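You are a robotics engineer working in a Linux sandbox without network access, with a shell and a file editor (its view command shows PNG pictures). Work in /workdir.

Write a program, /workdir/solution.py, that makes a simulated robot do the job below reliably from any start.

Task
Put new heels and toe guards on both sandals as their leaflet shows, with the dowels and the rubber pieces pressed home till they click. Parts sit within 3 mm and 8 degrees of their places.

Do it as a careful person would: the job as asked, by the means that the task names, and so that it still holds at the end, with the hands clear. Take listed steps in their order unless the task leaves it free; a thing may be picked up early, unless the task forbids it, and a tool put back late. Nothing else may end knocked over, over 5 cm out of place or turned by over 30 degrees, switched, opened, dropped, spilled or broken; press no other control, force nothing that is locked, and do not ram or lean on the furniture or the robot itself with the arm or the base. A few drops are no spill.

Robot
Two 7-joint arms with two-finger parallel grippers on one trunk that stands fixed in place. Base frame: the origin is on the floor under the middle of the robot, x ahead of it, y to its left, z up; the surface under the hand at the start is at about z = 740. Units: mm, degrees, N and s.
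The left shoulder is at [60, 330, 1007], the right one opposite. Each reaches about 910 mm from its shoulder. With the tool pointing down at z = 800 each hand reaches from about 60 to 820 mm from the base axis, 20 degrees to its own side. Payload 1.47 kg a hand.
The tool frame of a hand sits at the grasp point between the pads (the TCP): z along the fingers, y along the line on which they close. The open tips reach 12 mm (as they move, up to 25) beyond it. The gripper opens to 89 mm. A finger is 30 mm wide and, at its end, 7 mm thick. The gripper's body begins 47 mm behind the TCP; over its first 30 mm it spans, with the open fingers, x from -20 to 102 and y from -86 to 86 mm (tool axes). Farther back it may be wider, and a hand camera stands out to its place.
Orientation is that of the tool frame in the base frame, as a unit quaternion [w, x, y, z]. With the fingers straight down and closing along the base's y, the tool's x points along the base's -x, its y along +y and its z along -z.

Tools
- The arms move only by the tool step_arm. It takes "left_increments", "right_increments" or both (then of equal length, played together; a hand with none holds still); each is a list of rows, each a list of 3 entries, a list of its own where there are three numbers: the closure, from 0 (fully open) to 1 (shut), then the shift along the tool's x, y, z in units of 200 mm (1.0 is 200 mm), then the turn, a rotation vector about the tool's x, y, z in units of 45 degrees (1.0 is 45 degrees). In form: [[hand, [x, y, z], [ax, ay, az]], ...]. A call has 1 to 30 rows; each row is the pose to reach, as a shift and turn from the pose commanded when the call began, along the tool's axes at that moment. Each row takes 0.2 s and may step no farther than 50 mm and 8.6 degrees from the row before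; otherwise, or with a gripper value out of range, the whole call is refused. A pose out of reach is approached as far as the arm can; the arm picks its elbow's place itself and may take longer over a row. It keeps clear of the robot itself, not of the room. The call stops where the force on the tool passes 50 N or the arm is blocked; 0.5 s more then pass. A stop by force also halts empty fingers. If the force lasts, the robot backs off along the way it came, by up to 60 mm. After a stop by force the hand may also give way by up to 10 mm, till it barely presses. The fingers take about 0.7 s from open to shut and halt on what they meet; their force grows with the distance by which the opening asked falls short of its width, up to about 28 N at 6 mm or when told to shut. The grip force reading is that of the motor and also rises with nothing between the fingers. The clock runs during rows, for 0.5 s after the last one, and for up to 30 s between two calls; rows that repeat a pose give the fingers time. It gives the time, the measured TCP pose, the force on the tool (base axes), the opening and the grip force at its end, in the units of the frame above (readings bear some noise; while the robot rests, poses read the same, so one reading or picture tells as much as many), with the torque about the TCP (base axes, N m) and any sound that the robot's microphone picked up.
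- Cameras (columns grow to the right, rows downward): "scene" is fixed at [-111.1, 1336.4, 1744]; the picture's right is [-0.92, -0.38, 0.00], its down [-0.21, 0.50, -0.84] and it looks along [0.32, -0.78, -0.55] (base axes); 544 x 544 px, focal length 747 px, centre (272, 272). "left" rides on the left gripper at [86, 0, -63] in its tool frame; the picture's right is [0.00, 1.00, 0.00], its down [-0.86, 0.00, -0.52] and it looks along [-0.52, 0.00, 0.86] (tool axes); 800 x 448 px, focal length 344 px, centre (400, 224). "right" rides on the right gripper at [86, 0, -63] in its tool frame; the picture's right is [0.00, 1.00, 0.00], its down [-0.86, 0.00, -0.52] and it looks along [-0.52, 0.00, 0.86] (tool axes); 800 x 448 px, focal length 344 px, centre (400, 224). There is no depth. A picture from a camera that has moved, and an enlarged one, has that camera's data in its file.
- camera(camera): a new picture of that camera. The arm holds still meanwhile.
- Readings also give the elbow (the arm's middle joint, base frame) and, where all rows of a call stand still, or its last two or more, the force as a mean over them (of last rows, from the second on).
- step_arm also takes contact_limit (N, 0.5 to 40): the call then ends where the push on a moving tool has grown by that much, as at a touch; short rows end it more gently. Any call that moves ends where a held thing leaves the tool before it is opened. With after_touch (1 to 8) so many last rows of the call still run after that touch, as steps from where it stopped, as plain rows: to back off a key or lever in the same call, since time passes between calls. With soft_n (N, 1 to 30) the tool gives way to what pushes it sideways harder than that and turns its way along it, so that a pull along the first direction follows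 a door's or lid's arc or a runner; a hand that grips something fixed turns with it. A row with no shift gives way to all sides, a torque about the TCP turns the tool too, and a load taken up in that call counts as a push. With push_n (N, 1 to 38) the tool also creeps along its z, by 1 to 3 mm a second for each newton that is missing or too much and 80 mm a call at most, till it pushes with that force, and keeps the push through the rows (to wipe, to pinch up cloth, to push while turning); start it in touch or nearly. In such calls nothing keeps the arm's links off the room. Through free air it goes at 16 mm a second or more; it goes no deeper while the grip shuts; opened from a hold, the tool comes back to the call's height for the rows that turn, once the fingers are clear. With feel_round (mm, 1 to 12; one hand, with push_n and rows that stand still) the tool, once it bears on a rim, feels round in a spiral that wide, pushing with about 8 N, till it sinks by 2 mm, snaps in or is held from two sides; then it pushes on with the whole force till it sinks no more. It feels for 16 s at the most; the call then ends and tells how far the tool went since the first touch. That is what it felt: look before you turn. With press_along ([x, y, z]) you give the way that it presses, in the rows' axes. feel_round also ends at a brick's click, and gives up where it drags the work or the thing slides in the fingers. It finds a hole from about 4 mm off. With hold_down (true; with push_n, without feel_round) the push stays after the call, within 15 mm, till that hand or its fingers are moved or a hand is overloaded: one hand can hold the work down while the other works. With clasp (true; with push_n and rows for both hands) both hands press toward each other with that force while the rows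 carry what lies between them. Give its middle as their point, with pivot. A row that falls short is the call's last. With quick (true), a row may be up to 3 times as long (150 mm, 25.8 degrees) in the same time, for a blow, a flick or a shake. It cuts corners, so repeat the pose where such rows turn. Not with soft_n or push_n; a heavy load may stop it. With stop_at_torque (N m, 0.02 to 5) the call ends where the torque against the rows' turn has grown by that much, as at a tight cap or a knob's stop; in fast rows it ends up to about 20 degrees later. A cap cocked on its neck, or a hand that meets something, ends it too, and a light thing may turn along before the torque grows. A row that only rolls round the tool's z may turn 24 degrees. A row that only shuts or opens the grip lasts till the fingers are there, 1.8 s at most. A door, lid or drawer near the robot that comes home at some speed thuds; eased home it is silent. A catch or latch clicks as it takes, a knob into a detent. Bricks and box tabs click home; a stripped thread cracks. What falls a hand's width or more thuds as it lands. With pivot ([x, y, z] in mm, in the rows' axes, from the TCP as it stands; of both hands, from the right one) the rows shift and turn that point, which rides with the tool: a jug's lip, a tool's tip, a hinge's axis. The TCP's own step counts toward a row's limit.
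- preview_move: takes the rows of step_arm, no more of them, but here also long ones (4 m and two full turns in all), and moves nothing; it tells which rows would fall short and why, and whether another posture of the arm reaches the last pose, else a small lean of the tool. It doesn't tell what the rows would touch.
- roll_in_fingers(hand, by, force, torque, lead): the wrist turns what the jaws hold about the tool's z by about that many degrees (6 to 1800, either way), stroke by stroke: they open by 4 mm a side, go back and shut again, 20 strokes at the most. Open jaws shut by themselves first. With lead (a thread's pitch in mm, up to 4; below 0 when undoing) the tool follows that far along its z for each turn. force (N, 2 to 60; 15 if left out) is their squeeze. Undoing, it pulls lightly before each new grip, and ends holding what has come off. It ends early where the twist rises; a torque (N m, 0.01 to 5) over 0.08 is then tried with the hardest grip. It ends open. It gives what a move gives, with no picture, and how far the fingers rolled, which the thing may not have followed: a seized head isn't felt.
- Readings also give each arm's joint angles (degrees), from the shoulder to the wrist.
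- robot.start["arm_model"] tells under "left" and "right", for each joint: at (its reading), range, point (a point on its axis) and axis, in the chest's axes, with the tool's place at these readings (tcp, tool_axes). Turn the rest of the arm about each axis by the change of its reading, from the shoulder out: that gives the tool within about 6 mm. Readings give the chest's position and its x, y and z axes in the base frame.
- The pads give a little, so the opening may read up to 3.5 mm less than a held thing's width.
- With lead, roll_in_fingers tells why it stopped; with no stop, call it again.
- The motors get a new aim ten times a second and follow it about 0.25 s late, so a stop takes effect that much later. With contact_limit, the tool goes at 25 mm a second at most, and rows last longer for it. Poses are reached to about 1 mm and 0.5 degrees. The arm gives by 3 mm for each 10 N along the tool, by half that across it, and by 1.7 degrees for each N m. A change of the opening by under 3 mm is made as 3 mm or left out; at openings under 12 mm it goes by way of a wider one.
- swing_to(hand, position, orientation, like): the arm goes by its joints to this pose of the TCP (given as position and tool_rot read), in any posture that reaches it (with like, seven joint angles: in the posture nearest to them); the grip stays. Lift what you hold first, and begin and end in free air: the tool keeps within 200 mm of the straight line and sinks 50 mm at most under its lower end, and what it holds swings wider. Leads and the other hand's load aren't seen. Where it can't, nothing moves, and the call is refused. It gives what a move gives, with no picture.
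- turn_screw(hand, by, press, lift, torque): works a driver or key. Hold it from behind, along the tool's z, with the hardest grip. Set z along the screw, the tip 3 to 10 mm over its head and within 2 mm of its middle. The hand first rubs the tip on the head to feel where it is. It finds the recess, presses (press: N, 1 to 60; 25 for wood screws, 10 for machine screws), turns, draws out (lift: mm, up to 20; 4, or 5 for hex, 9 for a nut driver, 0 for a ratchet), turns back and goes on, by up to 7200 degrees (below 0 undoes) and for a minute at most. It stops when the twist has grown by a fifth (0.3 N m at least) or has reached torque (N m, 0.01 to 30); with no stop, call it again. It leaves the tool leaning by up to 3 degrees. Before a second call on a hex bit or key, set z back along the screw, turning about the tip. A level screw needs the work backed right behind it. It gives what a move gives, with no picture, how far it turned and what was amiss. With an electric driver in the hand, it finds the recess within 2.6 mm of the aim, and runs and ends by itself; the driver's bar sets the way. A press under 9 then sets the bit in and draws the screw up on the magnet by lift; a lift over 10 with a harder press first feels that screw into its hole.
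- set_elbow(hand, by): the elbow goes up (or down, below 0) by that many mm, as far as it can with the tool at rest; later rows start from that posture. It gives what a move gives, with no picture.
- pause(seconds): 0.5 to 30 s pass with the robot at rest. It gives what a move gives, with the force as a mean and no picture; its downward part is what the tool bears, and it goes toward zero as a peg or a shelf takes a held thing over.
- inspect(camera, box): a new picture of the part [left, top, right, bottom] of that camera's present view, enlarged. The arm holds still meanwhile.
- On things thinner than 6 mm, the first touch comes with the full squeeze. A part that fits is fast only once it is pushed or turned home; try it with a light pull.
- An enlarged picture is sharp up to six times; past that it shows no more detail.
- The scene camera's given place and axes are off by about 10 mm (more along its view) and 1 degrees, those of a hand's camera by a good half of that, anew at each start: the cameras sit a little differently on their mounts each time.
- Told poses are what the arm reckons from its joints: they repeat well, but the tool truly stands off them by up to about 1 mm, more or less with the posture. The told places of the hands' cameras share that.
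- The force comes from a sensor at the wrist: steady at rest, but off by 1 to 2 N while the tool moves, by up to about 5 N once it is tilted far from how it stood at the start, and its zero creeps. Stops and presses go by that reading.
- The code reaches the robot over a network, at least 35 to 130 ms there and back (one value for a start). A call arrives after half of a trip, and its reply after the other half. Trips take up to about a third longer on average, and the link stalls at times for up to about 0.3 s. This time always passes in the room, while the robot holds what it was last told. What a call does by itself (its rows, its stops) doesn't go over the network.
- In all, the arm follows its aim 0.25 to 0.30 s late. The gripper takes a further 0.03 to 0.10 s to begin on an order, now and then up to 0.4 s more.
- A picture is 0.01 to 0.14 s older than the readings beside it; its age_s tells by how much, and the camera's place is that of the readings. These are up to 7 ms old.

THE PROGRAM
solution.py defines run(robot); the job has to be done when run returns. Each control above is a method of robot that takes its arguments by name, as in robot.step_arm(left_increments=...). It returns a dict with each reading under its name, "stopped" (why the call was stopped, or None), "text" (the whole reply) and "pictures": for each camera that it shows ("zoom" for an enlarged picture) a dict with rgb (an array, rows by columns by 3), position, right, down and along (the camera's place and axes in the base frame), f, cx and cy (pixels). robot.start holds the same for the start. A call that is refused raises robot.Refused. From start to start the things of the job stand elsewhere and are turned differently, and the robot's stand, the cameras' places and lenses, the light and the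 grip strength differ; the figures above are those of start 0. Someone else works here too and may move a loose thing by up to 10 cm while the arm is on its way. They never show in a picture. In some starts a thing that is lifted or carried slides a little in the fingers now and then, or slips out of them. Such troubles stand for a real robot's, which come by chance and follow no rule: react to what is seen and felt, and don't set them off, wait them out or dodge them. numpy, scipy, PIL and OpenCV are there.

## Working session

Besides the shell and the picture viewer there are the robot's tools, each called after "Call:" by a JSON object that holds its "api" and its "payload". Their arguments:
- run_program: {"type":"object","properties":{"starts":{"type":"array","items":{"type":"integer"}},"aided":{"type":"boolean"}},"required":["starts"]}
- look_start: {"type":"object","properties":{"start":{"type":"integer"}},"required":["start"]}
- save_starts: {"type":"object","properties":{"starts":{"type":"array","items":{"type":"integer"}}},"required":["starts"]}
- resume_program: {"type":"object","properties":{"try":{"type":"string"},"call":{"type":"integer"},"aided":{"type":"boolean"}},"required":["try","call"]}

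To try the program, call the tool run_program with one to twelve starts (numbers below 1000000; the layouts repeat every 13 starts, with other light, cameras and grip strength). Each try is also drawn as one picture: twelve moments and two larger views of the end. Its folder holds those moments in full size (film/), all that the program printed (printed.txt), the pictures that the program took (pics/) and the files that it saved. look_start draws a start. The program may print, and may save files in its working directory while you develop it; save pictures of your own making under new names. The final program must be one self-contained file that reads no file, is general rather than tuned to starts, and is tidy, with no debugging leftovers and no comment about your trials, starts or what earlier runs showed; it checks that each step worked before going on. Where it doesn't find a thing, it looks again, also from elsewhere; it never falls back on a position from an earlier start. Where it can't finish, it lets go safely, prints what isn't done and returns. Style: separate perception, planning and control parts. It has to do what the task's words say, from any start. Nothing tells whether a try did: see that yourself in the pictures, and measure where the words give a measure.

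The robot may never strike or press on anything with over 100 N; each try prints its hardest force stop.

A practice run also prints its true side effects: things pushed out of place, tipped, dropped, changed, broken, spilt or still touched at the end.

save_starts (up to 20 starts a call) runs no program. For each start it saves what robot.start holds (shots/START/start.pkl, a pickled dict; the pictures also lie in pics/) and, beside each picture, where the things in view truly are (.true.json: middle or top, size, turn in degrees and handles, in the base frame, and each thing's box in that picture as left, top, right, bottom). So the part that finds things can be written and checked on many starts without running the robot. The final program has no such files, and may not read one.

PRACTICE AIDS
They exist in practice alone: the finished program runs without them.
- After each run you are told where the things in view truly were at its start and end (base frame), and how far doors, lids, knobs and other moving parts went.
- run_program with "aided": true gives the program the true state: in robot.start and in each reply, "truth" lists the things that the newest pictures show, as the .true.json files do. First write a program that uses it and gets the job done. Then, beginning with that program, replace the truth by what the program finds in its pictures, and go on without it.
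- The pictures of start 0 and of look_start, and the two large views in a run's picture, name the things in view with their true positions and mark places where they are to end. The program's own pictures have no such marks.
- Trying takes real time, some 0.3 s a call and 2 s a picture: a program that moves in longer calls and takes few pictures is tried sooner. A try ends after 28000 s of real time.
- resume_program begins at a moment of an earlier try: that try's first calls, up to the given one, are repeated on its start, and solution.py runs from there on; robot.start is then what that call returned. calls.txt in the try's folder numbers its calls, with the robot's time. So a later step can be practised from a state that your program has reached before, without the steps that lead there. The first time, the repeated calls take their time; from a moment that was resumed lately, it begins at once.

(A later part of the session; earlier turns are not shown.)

```bash
cd /workdir && cat src/a_geometry.py src/c_planning.py
```

```text
"""Fits new heels and toe guards to the two sandals on the cobbler's stand.

The leaflet's order is kept: dowels, heel lifts, heel blocks, heel tips, toe guards.
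Units are mm, degrees, N and s; a pose is a 4 x 4 matrix.
"""
from collections import namedtuple
from copy import copy
from functools import lru_cache, partial
from itertools import product

import cv2
import numpy as np
from scipy import fft, linalg, ndimage, sparse
from scipy.optimize import least_squares
from scipy.spatial import ConvexHull, KDTree
from scipy.spatial.transform import Rotation


class Trouble(Exception):
    """A step did not work out; it may be tried again."""


class Slipped(Trouble):
    """The thing in the hand has left it."""

    def __init__(self, place):
        super().__init__("it left the fingers")
        self.place = place


class OutOfReach(Trouble):
    """The arm cannot follow."""


class NotToBeHad(Trouble):
    """A part is nowhere to be seen, or lies where no hand can take it."""


# =============================================================================
# Geometry
# =============================================================================

DOWN = np.diag([-1.0, 1.0, -1.0, 1.0])


def shift(x=0.0, y=0.0, z=0.0):
    pose = np.eye(4)
    pose[:3, 3] = x, y, z
    return pose


def turn(x=0.0, y=0.0, z=0.0):
    """The pose that turns by a rotation vector."""
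    pose = np.eye(4)
    pose[:3, :3] = Rotation.from_rotvec([x, y, z], degrees=True).as_matrix()
    return pose


def offset(six):
    return shift(*six[:3]) @ turn(*six[3:])


def inverse(pose):
    return np.linalg.inv(pose)


def place_of(pose):
    return pose[:3, 3].copy()


def placed_at(pose, position):
    moved = pose.copy()
    moved[:3, 3] = position
    return moved


def rotation_vector(pose):
    return Rotation.from_matrix(pose[:3, :3]).as_rotvec(degrees=True)


def yaw_of(pose):
    return np.degrees(np.arctan2(pose[1, 0], pose[0, 0]))


def angle_between(a, b):
    return np.degrees(np.arctan2(np.linalg.norm(np.cross(a, b)), np.dot(a, b)))


def swing(a, b):
    """The rotation vector that takes direction a to direction b by the shortest way."""
    axis = np.cross(a, b)
    return axis / max(np.linalg.norm(axis), 1e-9) * angle_between(a, b)


def tilt_of(pose):
    return angle_between(pose[:3, 2], (0, 0, 1))


def leaned(pose, pivot, direction):
    """The pose turned about the pivot so that its z points in the direction."""
    return shift(*pivot) @ turn(*swing(pose[:3, 2], direction)) @ shift(*-pivot) @ pose


def wrap(angle):
    return (angle + 180.0) % 360.0 - 180.0


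def carry(pose, points):
    return np.asarray(points, float) @ pose[:3, :3].T + pose[:3, 3]


def gap(a, b):
    """The level distance between two poses."""
    return float(np.linalg.norm(a[:2, 3] - b[:2, 3]))


def circle(radius, x=0.0, y=0.0, count=24):
    angles = np.arange(count) * 2 * np.pi / count
    return np.c_[x + radius * np.cos(angles), y + radius * np.sin(angles)]


def rectangle(x0, x1, y0, y1):
    return np.array([(x0, y0), (x1, y0), (x1, y1), (x0, y1)], float)


def at_height(outline, z):
    return np.c_[outline, np.full(len(outline), float(z))]


def box(x0, x1, y0, y1, z0, z1):
    outline = rectangle(x0, x1, y0, y1)
    return np.vstack([at_height(outline, z0), at_height(outline, z1)])


def along_line(corners, spacing, closed=True):
    """Evenly spread points on a polygon, and its direction at each."""
    path = np.vstack([corners, corners[:1]]) if closed else np.asarray(corners, float)
    sides = np.diff(path, axis=0)
    lengths = np.linalg.norm(sides, axis=1)
    ends = np.cumsum(lengths)
    count = max(int(round(ends[-1] / spacing)), 2)
    way = (np.arange(count) + 0.5) * ends[-1] / count
    side = np.searchsorted(ends, way)
    directions = sides[side] / lengths[side, None]
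    return path[side + 1] - directions * (ends[side] - way)[:, None], directions


def prism(outline, bottom, top):
    return np.vstack([at_height(outline, bottom), np.c_[outline, np.broadcast_to(top, len(outline))]])


def skin(corners, spacing):
    """Points spread over the surface of a convex body."""
    points = []
    for a, b, c in corners[ConvexHull(corners).simplices]:
        n = int(max(np.linalg.norm(b - a), np.linalg.norm(c - a), np.linalg.norm(c - b)) / spacing) + 1
        points += [a + (i * (b - a) + j * (c - a)) / n for i in range(n + 1) for j in range(n + 1 - i)]
    points = np.array(points)
    return points[np.unique(np.floor(points / (0.6 * spacing)), axis=0, return_index=True)[1]]


class Solid:
    """A convex body that the hand has to keep clear of and that the camera cannot see through."""

    def __init__(self, corners):
        planes = np.unique(ConvexHull(corners).equations.round(5), axis=0)
        self.normals, self.offsets = planes[:, :3], planes[:, 3]
        self.low, self.high = corners.min(0), corners.max(0)

    def distance(self, points, horizon=20.0):
        """How near the nearest of the points comes; below 0 if it is inside."""
        near = points[np.all((points > self.low - horizon) & (points < self.high + horizon), axis=1)]
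        return float((near @ self.normals.T + self.offsets).max(1).min(initial=horizon))

    def top_at(self, points):
        """The height of its upper side over or under each point; minus infinity beside it."""
        slants = self.normals[:, 2]
        heights = -(points[:, :2] @ self.normals[:, :2].T + self.offsets) / np.where(np.abs(slants) < 1e-6, 1e-6, slants)
        top, bottom = heights[:, slants > -1e-6].min(1), heights[:, slants <= -1e-6].max(1)
        return np.where(top >= bottom, top, -np.inf)

    def hides(self, eye, points):
        rates = (points - eye) @ self.normals.T
        cuts = -(self.normals @ eye + self.offsets) / np.where(rates == 0, 1e-9, rates)
        return np.where(rates < 0, cuts, 0).max(-1) < np.where(rates >= 0, cuts, 0.99).min(-1).clip(max=0.99)


# =============================================================================
# The hand, in the tool's axes
# =============================================================================

FULL_OPENING = 88.8
FINGER_HALF_WIDTH = 15.0
CAMERA_TILT = 31.1
# The camera as it should sit: the picture's right, its down, the line of sight, the place.
MOUNT = np.array([[0.0, -0.8562, -0.5167, 86.0],
                  [1.0, 0.0, 0.0, 0.0],
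                  [0.0, -0.5167, 0.8562, -63.0],
                  [0.0, 0.0, 0.0, 1.0]])


def finger_reach(opening):
    """How far the finger tips stand beyond the TCP: they swing forward as they close."""
    return -30.0 + np.sqrt(55.0 ** 2 - (opening / 2 - 8.9) ** 2)


def finger_boxes(opening):
    """The fingers as boxes (x0, x1, y0, y1, z0, z1)."""
    inner, tip = opening / 2, finger_reach(opening)
    boxes = [(-15, 15, inner, inner + 7, tip - 42, tip), (-12, 12, inner + 5, inner + 14, tip - 55, tip - 8)]
    return boxes + [(x0, x1, -y1, -y0, z0, z1) for x0, x1, y0, y1, z0, z1 in boxes]


@lru_cache(maxsize=None)
def hand_points(opening):
    """Points on the surface of the whole hand."""
    inner, tip = opening / 2, finger_reach(opening)
    link = np.vstack([box(-10, 10, inner + 5, inner + 22, tip - 50, tip - 38),
                      box(-8, 8, 20, min(inner + 52, 87), -75, -56)])
    body = np.vstack([box(-22, 22, -53, 53, -60, -47), box(-37, 37, -53, 53, -150, -140)])
    bodies = [link, link * (1, -1, 1), body, box(-58, -33, -16, 16, -125, -85), box(72, 113, -24, 24, -104, -64),
              box(30, 80, -10, 10, -135, -100), box(-52, 52, -52, 52, -300, -150)]
    return np.vstack([skin(box(*bounds), 4.0) for bounds in finger_boxes(opening)]
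                     + [skin(corners, 9.0) for corners in bodies])


# =============================================================================
# The things of the job
#
# A part's origin lies in its underside, between its two holes; once it is in
# place its x points to the sandal's toe. The stand's origin lies between the
# two heel seats, with the same axes.
# =============================================================================

class Shape:
    """Convex solids, and lines drawn on their faces, as a camera sees them."""

    def __init__(self, solids=(), lines=(), spacing=2.0):
        self.solids = [np.asarray(solid, float) for solid in solids]
        self.spacing = spacing
        self.lines = [(*along_line(corners, spacing * closeness, closed), np.array(normal, float))
                      for corners, normal, closed, closeness in lines]
        self.corners = np.vstack(self.solids or [points for points, _, _ in self.lines])
        self.middle = (self.corners.min(0) + self.corners.max(0)) / 2

    def edges(self, eye):
        """Points on the edges that show from the eye (in the shape's axes), and their directions."""
        seen = [(points, directions) for points, directions, normal in self.lines
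                if np.dot(normal, eye - points[0]) > 0.15 * np.linalg.norm(eye - points[0])]
        for solid in self.solids:
            sight = turn(*swing([0, 0, 1], solid.mean(0) - eye))[:3, :3]
            rays = (solid - eye) @ sight
            rim = cv2.convexHull(np.float32(1000 * rays[:, :2] / rays[:, 2:]), returnPoints=False)
            seen.append(along_line(solid[rim[:, 0]], self.spacing))
        return np.vstack([p for p, _ in seen]), np.vstack([d for _, d in seen])


def face_line(outline, z, facing=1, closed=True, closeness=1.0):
    return at_height(outline, z), (0, 0, facing), closed, closeness


def hole_lines(radius, half_spacing, z, facing=1):
    return [face_line(circle(radius, 0, side * half_spacing), z, facing, closeness=0.75) for side in (-1, 1)]


def heel_outline(scale):
    angles = np.radians(np.linspace(90, 270, 15))
    back = np.c_[-1.7 + 27.3 * np.cos(angles), 26.1 * np.sin(angles)]
    return scale * np.vstack([[(26.1, -25.0), (26.1, 25.0)], back])


def guard_outline(scale):
    half = np.array([(-10.6, 26.0), (2.0, 24.3), (8.0, 22.0), (13.4, 18.2), (17.9, 12.9), (20.9, 6.6)])
    return scale * np.vstack([half, [(22.0, 0.0)], half[::-1] * (1, -1)])


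def slab(under, top, height, hole_radius, hole_y, through):
    lines = [face_line(under, 0, -1), face_line(top, height)] + hole_lines(hole_radius, hole_y, 0, -1)
    return Shape([np.vstack([at_height(under, 0), at_height(top, height)])],
                 lines + (hole_lines(hole_radius, hole_y, height) if through else []))


def rod(profile, y=0.0):
    return np.vstack([at_height(circle(radius, 0, y), z) for z, radius in profile])


@lru_cache(maxsize=None)
def dowel_shape(hidden=0.0):
    """A dowel of which the lowest part is hidden in a hole."""
    foot = [(hidden, 5.0)] if hidden else [(0.0, 3.3), (1.5, 5.0)]
    lines = [face_line(circle(3.3), DOWEL_LENGTH, closeness=0.5)]
    lines += [] if hidden else [face_line(circle(3.3), 0, -1, closeness=0.5)]
    return Shape([rod(foot + [(DOWEL_LENGTH - 2.5, 5.0), (DOWEL_LENGTH, 3.3)])], lines, spacing=1.2)


def sandal_solids(y):
    """A sandal on its last, filled out down to the table."""
    sections = [(28, 27, 0), (55, 27, 13), (80, 33, 30), (105, 42, 37), (135, 45, 37), (160, 41, 37), (185, 30, 37),
                (200, 19, 37), (209, 5, 37)]
    solids = [prism(heel_outline(1.05) + (0, y), -SEAT_HEIGHT, 0)]
    for stretch in (sections[0:2], sections[1:4], sections[3:]):
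        rim = np.array([(x, y + side * half, z) for x, half, z in stretch for side in (1, -1)])
        solids.append(prism(rim[:, :2], -SEAT_HEIGHT, rim[:, 2]))
    return solids


TABLE_Z = 740.0
SEAT_HEIGHT = 75.0
SANDAL_Y = (60.0, -60.0)
HOLE_Y = 11.0
PIN_Y, PIN_LENGTH = 12.0, 6.0
DOWEL_LENGTH = 56.0
RACK_FLOOR = 5.0
RACK_SLOTS = (-67.5, -22.5, 22.5, 67.5)
STAND_SOLIDS = ([box(-40, 131, -116, 116, -SEAT_HEIGHT, 8 - SEAT_HEIGHT)]
                + [solid for y in SANDAL_Y for solid in sandal_solids(y)])

# tint: red over green, green over blue and brightness, as logarithms and against the table.
# grip: how high over the underside the finger tips hold it. site: its x and z on the stand.
# entry: how high over its site it meets its hole, dowels or pins.
Kind = namedtuple("Kind", "name number shape height tint grip site entry clicks")
DOWEL = Kind("dowel", 4, dowel_shape(), DOWEL_LENGTH, (0.14, 0.27, -0.2), 37.0, (0.0, -12.0), 12.0, True)
LIFT = Kind("heel lift", 2, slab(heel_outline(1.02), heel_outline(1.0), 8.0, 5.5, HOLE_Y, True),
            8.0, (0.04, 0.12, 0.03), 1.5, (0.0, 0.0), 44.0, False)
BLOCK = Kind("heel block", 2, slab(heel_outline(1.0), heel_outline(0.895), 30.0, 5.5, HOLE_Y, True),
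             30.0, (0.26, 0.13, -0.65), 11.0, (0.0, 8.0), 36.0, False)
TIP = Kind("heel tip", 2, slab(heel_outline(0.895), heel_outline(0.89), 10.0, 5.25, HOLE_Y, False),
           10.0, (0.0, -0.04, -1.25), 2.5, (0.0, 38.0), 6.0, True)
GUARD = Kind("toe guard", 2, slab(guard_outline(1.0), guard_outline(1.0), 10.0, 3.25, PIN_Y, False),
             10.0, (0.49, 0.93, -0.58), 2.5, (174.0, 37.5), PIN_LENGTH, True)
RACK = Kind("dowel block", 1, Shape([box(-85, 85, -22, 22, 0, 22)], [face_line(rectangle(-85, 85, -22, 22), 22)]),
            22.0, DOWEL.tint, None, None, None, False)
FLAT_KINDS = (LIFT, BLOCK, TIP, GUARD)
HEEL_KINDS = (LIFT, BLOCK, TIP)
RUBBER_KINDS = (TIP, GUARD)

HOLE = Shape(lines=[face_line(circle(5.25), 0)], spacing=0.8)
HOLE_PLACES = np.array([(0.0, y + side * HOLE_Y, 0.0) for y in SANDAL_Y for side in (1, -1)])
HOLES = Shape(lines=[face_line(circle(5.25, 0, y), 0) for _, y, _ in HOLE_PLACES], spacing=1.5)
SEAT = Shape(lines=hole_lines(5.25, HOLE_Y, 0) + [face_line(heel_outline(1.015)[1:], 0, closed=False)])
PINS = Shape([rod([(0, 3.0), (PIN_LENGTH - 1, 3.0), (PIN_LENGTH, 2.0)], y) for y in (PIN_Y, -PIN_Y)],
             hole_lines(2.0, PIN_Y, PIN_LENGTH), spacing=0.8)
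LEAFLET = Shape(lines=[(np.array([(141, 210, 265), (0, 210, 0), (0, -210, 0), (141, -210, 265)], float),
                        (-0.88, 0, 0.47), False, 1.0)], spacing=6.0)
LEAFLET_SOLID = np.array([(x, y, z) for x, z in ((-4, 0), (137, 268), (195, 0)) for y in (-214, 214)], float)


def turned_over(kind, pose):
    return pose @ shift(z=kind.height) @ turn(x=180)


class Part:
    """A thing of the job and where it is believed to be."""

    def __init__(self, kind, pose):
        self.kind, self.pose = kind, pose

    @property
    def middle(self):
        return carry(self.pose, self.kind.shape.middle)

    @property
    def solid(self):
        return Solid(carry(self.pose, self.kind.shape.corners))

# =============================================================================
# Planning
# =============================================================================

TRAVEL_HEIGHT = 200.0
CARRYING_HEIGHT = 150.0
SWING_HEIGHT = 280.0
MEETING = (400.0, 0.0, 255.0)  # where, and how high over the table, one hand gives a part to the other
STANDBY_Y = 230.0
PARTING = 60.0
STEEPEST = 37.0  # how far a hand may lean when it takes or leaves a part
ROUGH = 6.0  # a plan that costs more is only good for laying a part elsewhere
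< truncated lines 378-552 >
...d) / 2, yaw, np.dot(second - first, closing), ROUGH + 0.15 * skew


def grasps_of(kind):
    """The ways to take a part from its upper side, the best first; each has the part's pose in the tool's axes."""
    grasps = []
    if kind is DOWEL:
        for yaw, aside in product(range(0, 360, 15), (-4.0, 4.0)):
            tool = finger_pose((0, 0, kind.grip), yaw, 0.0, 10.0) @ shift(-aside)
            grasps.append(Grasp(inverse(tool), 10.0, 0.5 * (aside > 0)))
    else:
        stances = [(pitch, 0.0) for pitch in range(-35, 36, 5)] + [(0, -7.0), (0, 7.0)]
        for (middle, yaw, width, cost), (pitch, aside) in product(pinches(kind), stances):
            tool = finger_pose((*middle, kind.grip), yaw, pitch, width) @ shift(aside)
            grasps.append(Grasp(inverse(tool), width, cost + 0.1 * abs(pitch) + 0.15 * abs(aside)))
    return sorted(grasps, key=lambda grasp: grasp.cost)


def clamps(kind):
    """Every way for two fingers to hold a part: (a pose between them with its y from one to the other, width, cost)."""
    if kind is DOWEL:
        return [(shift(z=DOWEL_LENGTH / 2 + along) @ turn(z=yaw), 10.0, 0.1 * (15 - abs(along)))
                for along, yaw in product((-15, 15, -8, 8, 0), range(0, 360, 15))]
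    by_rim = [(shift(*middle, kind.height / 2) @ turn(z=yaw), width, min(cost, 3.0)) for middle, yaw, width, cost in pinches(kind)]
    return by_rim + [(shift(*kind.shape.middle) @ turn(x=side), kind.height, 0.0) for side in (90, -90)]


def grasps_from_above(part):
    """The ways to take a part however it lies, the best first."""
    surface = carry(part.pose, skin(part.kind.shape.corners, 2.0))
    floor = surface[:, 2].min() + (0.7 if part.kind is DOWEL else 1.5)
    grasps = []
    for clamp, width, cost in clamps(part.kind):
        (x, y, z), middle = (part.pose @ clamp)[:3, 1], place_of(part.pose @ clamp)
        slant = np.degrees(np.arcsin(np.clip(z, -1.0, 1.0)))
        across = (surface - middle) @ (x, y, z)
        contacts = [surface[side * across > (side * across).max() - 0.04 * width] for side in (1, -1)]
        tips = np.vstack([box(*bounds) for play in (0, 9) for bounds in finger_boxes(width + play)])
        for pitch, aside in product(range(-35, 36, 7), (0.0, -7.0, 7.0)) if abs(slant) < STEEPEST else ():
            tool = (shift(*middle) @ turn(z=np.degrees(np.arctan2(-x, y))) @ turn(x=slant) @ DOWN @ turn(y=-pitch)
                    @ shift(aside, 0, -finger_reach(width)))
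            touched = [carry(inverse(tool), points) for points in contacts]
            bite = finger_reach(width) - max(points[np.abs(points[:, 0]) < 13.0, 2].min(initial=np.inf) for points in touched)
            deepest = min(7.0, (carry(tool, tips)[:, 2].min() - floor) / -tool[2, 2])
            for depth in np.arange(deepest, max(4.3 - bite, deepest - 20.0), -2.0):
                awkward = 0.1 * abs(pitch) + 0.08 * abs(slant) + 0.15 * abs(aside)
                shallow = 0.4 * max(6.5 - bite - depth, 0.0) + 0.15 * (7.0 - depth)
                grasps.append(Grasp(inverse(tool @ shift(z=depth)) @ part.pose, width, cost + awkward + shallow))
    return sorted(grasps, key=lambda grasp: grasp.cost)


def way_in(tool):
    """The direction, as near to upward as can be, from which the fingers come without brushing the part."""
    up = np.array([0.0, 0.0, 1.0]) - tool[2, 1] * tool[:3, 1]
    return up / np.linalg.norm(up)


def crowding(clearance):
    return np.inf if clearance < 2.5 else 0.3 * max(9.0 - clearance, 0.0)


def pick_options(bench, arms, part, grasp, solids):
    """A plan, still without a target, for each arm that can take the part with this grasp."""
    tool = part.pose @ inverse(grasp.held)
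    strains = [arm.reach.strain(tool, raised_to(tool, bench.travel_z))
               + 0.02 * max(arm.sign * (bench.stand[1, 3] - part.middle[1]) - 90.0, 0.0) for arm in arms]
    if min(strains) == np.inf or bench.clearance(tool, grasp.width, solids) < 0.6:
        return []
    options = [(np.inf, None)]
    for play in (16, 9):
        opening = min(grasp.width + play, FULL_OPENING)
        if bench.clearance(tool, opening, solids) >= 0.6:
            room = min(bench.clearance(shift(*height * way_in(tool)) @ tool, opening, solids) for height in (3.0, 30.0))
            options.append((crowding(room) + bench.trespass(tool, opening) + 0.2 * (16 - play), opening))
    cost, opening = min(options, key=lambda option: option[0])
    cost += 3.0 * sum(poses_agree(tool, snag, 12.0, 25.0) for snag in bench.snags)
    return [Plan(arm, grasp.held, grasp.width, opening, None, grasp.cost + cost + strain)
            for arm, strain in zip(arms, strains) if cost + strain < np.inf]


def placing_cost(bench, plan, target, solids):
    tool = target @ inverse(plan.held)
    strain = plan.arm.reach.strain(tool, raised_to(tool, bench.travel_z))
    if strain == np.inf or bench.clearance(shift(z=6.0) @ tool, plan.width + 8, solids) < 2.5:
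        return np.inf
    return strain


def plan_placing(bench, plan, kind, site, solids):
    """The plan with the pose at the site as its target; a dowel may be turned about its axis for it."""
    targets = [site]
    if kind is DOWEL:
        facing = heading(site @ inverse(plan.held)) - yaw_of(site)
        targets = [site @ turn(z=yaw - facing) for yaw in (90, 270)]
    return min((plan._replace(target=target, cost=plan.cost + placing_cost(bench, plan, target, solids)) for target in targets),
               key=lambda option: option.cost)


def plan_transfer(bench, arms, part, site, limit=ROUGH):
    """The best plan to bring the part to the site in one grasp; None if there is none that costs under the limit."""
    solids = bench.solids(but=part)
    best = None
    for grasp in grasps_of(part.kind):
        for plan in pick_options(bench, arms, part, grasp, solids) if grasp.cost < limit else ():
            plan = plan_placing(bench, plan, part.kind, site, solids) if plan.cost < limit else plan
            if plan.cost < limit:
                best, limit = plan, plan.cost - 0.01
    return best


def upright_hold(kind, held):
    """The part's pose in the tool's axes if the hand can set it down right side up like that; else None."""
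    for pose in (held, turned_over(kind, held))[:2 if kind is DOWEL else 1]:
        if lean_of(inverse(pose)) < STEEPEST:
            return pose
    return None


def plan_rescue(bench, arms, part):
    """The best plan to pick up a part that lies badly, so that it can be set right; None if there is none."""
    solids = bench.solids(but=part)
    best, limit = None, np.inf
    for grasp in grasps_from_above(part):
        detour = 3.0 * (upright_hold(part.kind, grasp.held) is None)
        for plan in pick_options(bench, arms, part, grasp, solids) if grasp.cost + detour < limit else ():
            if plan.cost + detour < limit and (not detour or plan_handover(arms, plan, part.kind)):
                best, limit = plan, plan.cost + detour - 0.3
    return best


def plan_laying(bench, arms, plan, kind, site):
    """The pose on a free spot beside the stand in which to leave the part that the plan holds.

    It goes right side up, and where it can be taken well, if that can be done; or else as it hangs.
    """
    solids = bench.solids()
    held = upright_hold(kind, plan.held)
    lie = placed_at(DOWN @ plan.held, (0, 0, 0)) if held is None else inverse(held) @ plan.held
    lie = shift(z=-carry(lie, kind.shape.corners)[:, 2].min()) @ lie
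    surface = carry(lie, skin(kind.shape.corners, 8.0))
    spots = [bench.stand @ shift(x, side * y, -SEAT_HEIGHT) @ turn(z=yaw)
             for x in range(-130, 171, 25) for y in (185, 205, 165) for side in (1, -1) for yaw in (0, 180, 90, 270)]
    spots.sort(key=lambda spot: gap(spot, plan.arm.aim) + 0.3 * abs(plan.arm.reach.roll(spot @ lie @ inverse(plan.held)) - 180.0))
    for wanted in (15.0, 6.0):
        for spot in spots:
            if (min(solid.distance(carry(spot, surface)) for solid in solids) > wanted
                    and placing_cost(bench, plan, spot @ lie, solids) < 1.0
                    and (held is None or wanted < 10.0 or plan_transfer(bench, arms, Part(kind, spot), site, ROUGH - 1.0))):
                return spot @ lie
    raise Trouble("there is no free spot for the %s" % kind.name)


def standby_pose(arm, tool):
    """Where a hand waits, fingers down, before and after it leans over to meet the other."""
    return tool_pose((tool[0, 3], STANDBY_Y * arm.sign, tool[2, 3] + 20.0), heading(tool))


def meeting_cost(arm, tool):
    standby = standby_pose(arm, tool)
    roll = abs(arm.reach.roll(standby) - 180.0 - 65.0 * arm.sign * (lean_of(tool) / 90.0) ** 2)
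    if lean_of(tool) > 100.0 or roll > 150.0 or arm.reach.slack(tool) < 20.0:
        return np.inf
    return arm.reach.strain(standby) + 0.03 * lean_of(tool) + 0.02 * max(roll - 80.0, 0.0)


def swept_hand(width, opening):
    """Points on the hand as it holds something, and as it comes or goes with its fingers open."""
    return np.vstack([hand_points(round(width))] + [hand_points(round(opening)) - (0, 0, back) for back in (0, 12, 30, PARTING)])


def plan_handover(arms, plan, kind):
    """How the other hand takes over, by its upper side, the part that the plan holds; None if it cannot."""
    giver, taker = sorted(arms, key=lambda arm: arm is not plan.arm)
    giving_hand = KDTree(swept_hand(plan.width, plan.width + 14))
    meeting = shift(*MEETING) @ shift(z=TABLE_Z)
    best, limit = None, np.inf
    for grasp, held in product(grasps_of(kind), (plan.held, turned_over(kind, plan.held))[:2 if kind is DOWEL else 1]):
        taking, opening = held @ inverse(grasp.held), min(grasp.width + 18, FULL_OPENING)
        if grasp.cost + 1.5 > limit or tilt_of(taking) < 60.0:
            continue
        room = giving_hand.query(carry(taking, swept_hand(grasp.width, opening)), distance_upper_bound=12.0)[0].min()
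        facing = turn(*swing(taking[:3, 2] - (0, 0, 1), (0, giver.sign, 0))) @ shift(*-carry(held, kind.shape.middle))
        for giving in [meeting @ turn(y=angle) @ facing for angle in range(0, 360, 15)] if room > 5.0 else ():
            cost = grasp.cost + crowding(room - 2.0) + 0.3 * (meeting_cost(giver, giving) + meeting_cost(taker, giving @ taking))
            if cost < limit:
                best, limit = Handover(giving, giving @ taking, Plan(taker, grasp.held, grasp.width, opening, None, cost)), cost
    return best


def look_pose(bench, plan, part):
    """A pose over the grasp that is well clear of everything and from which the part shows."""
    solids = bench.solids(but=part)
    tool = part.pose @ inverse(plan.held)
    rim = carry(part.pose, part.kind.shape.corners)
    rim = rim[rim[:, 2] > part.middle[2]]
    for back, height in product((0, 40, 80), range(70, 180, 15)):
        pose = shift(z=height) @ tool @ shift(-back)
        eye = place_of(pose @ plan.arm.mount)
        if (np.mean(np.any([solid.hides(eye, rim) for solid in solids], axis=0)) < 0.2
                and plan.arm.reach.strain(pose) < np.inf
                and min(bench.clearance(placed_at(tool, place), plan.opening, solids)
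                        for place in (place_of(pose), (*tool[:2, 3], pose[2, 3]))) > 12.0):
            return pose
    return raised_to(tool, bench.travel_z)


def plan_press(bench, arms, point, opening):
    """The arm and pose with which the finger tips best press down on the point; parted tips stand side by side."""
    solids = bench.solids()
    yaws = (90, 270) if opening else (0, 90, 180, 270)
    options = []
    for arm, yaw, pitch in product(arms, yaws, (0, 10, -10, 20, -20, 30, -30)):
        tool = tool_pose(point, yaw, pitch) @ shift(-FINGER_HALF_WIDTH * np.sign(pitch), 0, -finger_reach(opening))
        turning = abs(arm.reach.roll(tool) - arm.reach.roll(arm.aim))
        cost = arm.reach.strain(tool, raised_to(tool, bench.travel_z)) + 0.1 * abs(pitch) + 0.002 * turning
        options.append((cost + 0.5 * arms.index(arm), arm, tool))
    for cost, arm, tool in sorted(options, key=lambda option: option[0]):
        if cost < np.inf and bench.clearance(shift(z=6.0) @ tool, opening, solids) > 2.5:
            return arm, tool
    raise Trouble("no hand can press there")


def plan_view(bench, arms, point):
    """The arm and pose with which a camera best looks straight down from the point; None if none can."""
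    solids = bench.solids()
    options = []
    for arm, yaw in product(arms, (0, 90, 180, 270)):
        tool = looking_down(point, yaw)
        turning = abs(arm.reach.roll(tool) - arm.reach.roll(arm.aim))
        cost = arm.reach.strain(tool) + arm.reach.crossing(tool) + 0.002 * turning + 0.5 * arms.index(arm)
        if cost < np.inf and bench.clearance(tool, FULL_OPENING, solids) >= 20.0:
            options.append((cost, arm, tool))
    return min(options, key=lambda option: option[0])[1:] if options else None


def plan_close_looks(bench, arms, point, offset_yaw):
    """An arm and two poses from which it sees what lies at the point, closely and from two sides; None if none does."""
    solids = bench.solids()
    rim = point + at_height(circle(18.0, count=12), 8.0)
    pairs = []
    for arm in arms:
        options = []
        for yaw, aside in product(np.arange(0, 360, 30) + offset_yaw, (0.0, 50.0)):
            tool = tool_pose(point, yaw, -5.0) @ shift(-aside)
            tool = raised_to(shift(z=120.0) @ tool, bench.table_z + 165.0)
            eye = place_of(tool @ arm.mount)
            cost = arm.reach.strain(tool) + arm.reach.crossing(tool) + 0.01 * aside
            if cost < np.inf and bench.clearance(tool, FULL_OPENING, solids) > 12.0:
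                options.append((cost + 8.0 * np.any([solid.hides(eye, rim) for solid in solids], axis=0).mean(), eye, tool))
        for (cost, eye, tool), (other_cost, other_eye, other) in product(options, repeat=2):
            narrow = max(35.0 - angle_between(eye - point, other_eye - point), 0.0)
            turning = abs(arm.reach.roll(tool) - arm.reach.roll(arm.aim)) + abs(arm.reach.roll(other) - arm.reach.roll(tool))
            pairs.append((cost + other_cost + 0.3 * narrow + 0.002 * turning + arms.index(arm), arm, (tool, other)))
    return min(pairs, key=lambda pair: pair[0])[1:] if pairs else None


def plan_rack_look(bench, arms, rack):
    """The arm and pose from which the dowels in their block show side by side."""
    solids = bench.solids()
    options = []
    for arm, side, askew in product(arms, (90, -90), (0, 20, -20)):
        yaw = yaw_of(rack.pose) + side + askew
        tool = tool_pose(rack.middle + (0, 0, 130), yaw, 10.0)
        cost = arm.reach.strain(tool) + 0.01 * abs(wrap(yaw)) + 0.02 * abs(askew) + 0.5 * arms.index(arm)
        if cost < np.inf and bench.clearance(tool, FULL_OPENING, solids) > 10.0:
            options.append((cost, arm, tool))
    if not options:
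        raise Trouble("no camera gets to the dowels' block")
    return min(options, key=lambda option: option[0])[1:]
```

```bash
cd /workdir && sed -n 1,195p src/c_planning.py
```

```text
# =============================================================================
# Planning
# =============================================================================

TRAVEL_HEIGHT = 200.0
CARRYING_HEIGHT = 150.0
SWING_HEIGHT = 280.0
MEETING = (400.0, 0.0, 255.0)  # where, and how high over the table, one hand gives a part to the other
STANDBY_Y = 230.0
PARTING = 60.0
STEEPEST = 37.0  # how far a hand may lean when it takes or leaves a part
ROUGH = 6.0  # a plan that costs more is only good for laying a part elsewhere

Grasp = namedtuple("Grasp", "held width cost")
Plan = namedtuple("Plan", "arm held width opening target cost")
Handover = namedtuple("Handover", "giving taking plan")


def tool_pose(position, yaw, pitch=0.0):
    """Fingers down; at yaw 0 the camera is on the robot's side. Pitch leans the hand toward its camera."""
    return shift(*position) @ turn(z=yaw) @ DOWN @ turn(y=-pitch)


def looking_down(position, yaw):
    """The tool's pose with its camera at the position, looking straight down."""
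    return tool_pose(position, yaw, -CAMERA_TILT) @ shift(*-place_of(MOUNT))


def yaw_and_lean(tool):
    """The tool's orientation as a turn about the vertical and then a lean, which turns along with it."""
    lean = swing([0, 0, -1], tool[:3, 2])
    yaw = yaw_of(inverse(turn(*lean)) @ tool @ DOWN)
    return yaw, carry(turn(z=-yaw), lean)


def heading(tool):
    return yaw_and_lean(tool)[0]


def lean_of(tool):
    return 180.0 - tilt_of(tool)


def poses_agree(a, b, distance, angle):
    difference = inverse(a) @ b
    return np.linalg.norm(place_of(difference)) < distance and np.linalg.norm(rotation_vector(difference)) < angle


def raised_to(pose, z):
    return placed_at(pose, (*pose[:2, 3], max(z, pose[2, 3])))


class Reach:
    """Which poses of the tool an arm can take, from the lengths of its links."""

    def __init__(self, model, chest):
        points, tool_z = np.array(model["point"], float), np.array(model["tool_axes"], float)[2]
        hand = model["tcp"] - points[4]
        self.shoulder = points[0] + chest
        self.length = np.linalg.norm(points[3] - points[1]) + np.linalg.norm(points[4] - points[3])
        self.hand_length = np.dot(hand, tool_z)
        self.wrist_offset = np.linalg.norm(np.cross(hand, tool_z))

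    def bearing(self, tool):
        x, y = tool[:2, 3] - self.shoulder[:2]
        return np.degrees(np.arctan2(y, x))

    def roll(self, tool):
        """How far the wrist is rolled, from 0 to 360; it cannot pass through 0."""
        return (heading(tool) - self.bearing(tool)) % 360.0

    def slack(self, tool):
        """By how many mm the arm could still stretch."""
        x, y, z = carry(inverse(tool), self.shoulder)
        return self.length - np.hypot(np.hypot(x, y) - self.wrist_offset, z + self.hand_length)

    def crossing(self, tool):
        """A cost for reaching far over to the other arm's side."""
        return 0.02 * max(-np.sign(self.shoulder[1]) * tool[1, 3] - 100.0, 0.0)

    def strain(self, *tools):
        """A cost for poses near the arm's limits; infinite beyond them."""
        slack = min(self.slack(tool) for tool in tools)
        roll = min(180.0 - abs(self.roll(tool) - 180.0) for tool in tools)
        return np.inf if slack < 6.0 or roll < 18.0 else 0.08 * max(30.0 - slack, 0.0) + 0.05 * max(35.0 - roll, 0.0)


class Bench:
    """What is known of the things on the table."""

    def __init__(self, stand):
        self.stand = stand
        self.leaflet = None
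        self.tape = None
        self.loose = []
        self.fitted = []
        self.snags = []  # poses of the tool at which taking a part has failed

    @property
    def table_z(self):
        return self.stand[2, 3] - SEAT_HEIGHT

    @property
    def travel_z(self):
        return self.table_z + TRAVEL_HEIGHT

    def site(self, kind, y):
        return self.stand @ shift(kind.site[0], y, kind.site[1])

    def spare(self, kind):
        return [part for part in self.loose if part.kind is kind]

    def unfitted(self, kind):
        """How many things of this kind there must be that are not yet on the sandals."""
        return kind.number - sum(part.kind is kind for part in self.fitted)

    def is_ready(self, part):
        """Tells whether the part stands or lies the way it is to be put on."""
        return tilt_of(part.pose) < 2.0 and (part.kind is DOWEL or abs(part.pose[2, 3] - self.table_z) < 2.5)

    def settled(self, kind, pose):
        """The part at the pose as it truly rests: level if it nearly is, and in touch with what is under it."""
        if kind is DOWEL:
            pose = turned_over(kind, pose) if tilt_of(pose) > 90.0 else pose
            pose = shift(*place_of(pose)) @ turn(z=np.degrees(np.arctan2(pose[1, 2], pose[0, 2]))) @ turn(y=tilt_of(pose))
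        if not 3.0 < tilt_of(pose) < 177.0:
            pose = leaned(pose, carry(pose, kind.shape.middle), pose[:3, 2] * (0, 0, 1))
        points = carry(pose, skin(kind.shape.corners, 4.0))
        rises = np.hstack([self.table_z - points[:, 2]] + [solid.top_at(points) - points[:, 2] for solid in self.solids()])
        rise = rises[rises < 4.5].max(initial=-np.inf)
        return Part(kind, shift(z=rise) @ pose if rise > -4.5 else pose)

    def without(self, *parts):
        bench = copy(self)
        bench.loose = [part for part in self.loose if part not in parts]
        return bench

    def solids(self, but=None):
        bodies = STAND_SOLIDS + ([] if self.leaflet is None else [carry(inverse(self.stand) @ self.leaflet, LEAFLET_SOLID)])
        return ([Solid(carry(self.stand, body)) for body in bodies]
                + [part.solid for part in self.loose + self.fitted if part is not but])

    def table_points(self, spacing):
        return carry(self.stand, [(x, y, -SEAT_HEIGHT) for x in np.arange(-200, 321, spacing) for y in np.arange(-280, 401, spacing)])

    def tiles(self):
        """Where the middle of a fallen part may be, give or take 20 mm: on the table or on top of a thing."""
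        points = self.table_points(40.0)
        tops = np.max([solid.top_at(points) for solid in self.solids()], axis=0)
        high = (tops > self.table_z + 30.0) & (tops < self.table_z + 130.0)
        return np.vstack([points, np.c_[points[high, :2], tops[high]]]) + (0.0, 0.0, 14.0)

    def clearance(self, tool, opening, solids):
        """How near the hand comes to anything; it comes straight down, so nothing is nearer on its way."""
        points = carry(tool, hand_points(round(opening)))
        return -1.0 if points[:, 2].min() < self.table_z else min(solid.distance(points) for solid in solids)

    def trespass(self, tool, opening):
        """A cost for reaching low over the tape, where someone else's things stand."""
        if self.tape is None:
            return 0.0
        _, y, z = carry(inverse(self.stand) @ tool, hand_points(round(opening))).T
        depth = np.minimum(y - self.tape - 20.0, 15.0 - z).max()
        return np.inf if depth > 40.0 else 0.12 * max(depth, 0.0)


def finger_pose(point, yaw, pitch, width):
    """The tool's pose with the fingers' lower edge over the point and their lowest corner at its height."""
    aside = min(abs(pitch), 20.0) / 2
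    rise = (FINGER_HALF_WIDTH - aside) * np.sin(np.radians(abs(pitch)))
    return shift(z=rise) @ tool_pose(point, yaw, pitch) @ shift(-aside * np.sign(pitch), 0, -finger_reach(width))


def pinches(kind):
    """Where two fingers hold a flat part without turning it: (the middle between them, yaw, width, cost)."""
    outline = kind.shape.corners[:, :2]
    size = np.ptp(outline, axis=0)
    for yaw in (90, 270):
        yield (kind.shape.middle[0], 0.0), yaw, size[0], 0.0
    for yaw in () if kind is GUARD else (0, 180):
        yield (3.0, 0.0), yaw, size[1], 1.5
    for yaw in range(0, 360, 5):
        closing = turn(z=yaw)[:2, 1]
        first, second = outline[(outline @ closing).argmin()], outline[(outline @ closing).argmax()]
        skew = angle_between(np.r_[second - first, 0], np.r_[closing, 0])
        if skew < 13.0 and (kind is GUARD or 20 < yaw % 90 < 70) and abs(closing[1]) > 0.3:
            yield (first + second) / 2, yaw, np.dot(second - first, closing), ROUGH + 0.15 * skew


def grasps_of(kind):
    """The ways to take a part from its upper side, the best first; each has the part's pose in the tool's axes."""
    grasps = []
    if kind is DOWEL:
        for yaw, aside in product(range(0, 360, 15), (-4.0, 4.0)):
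```

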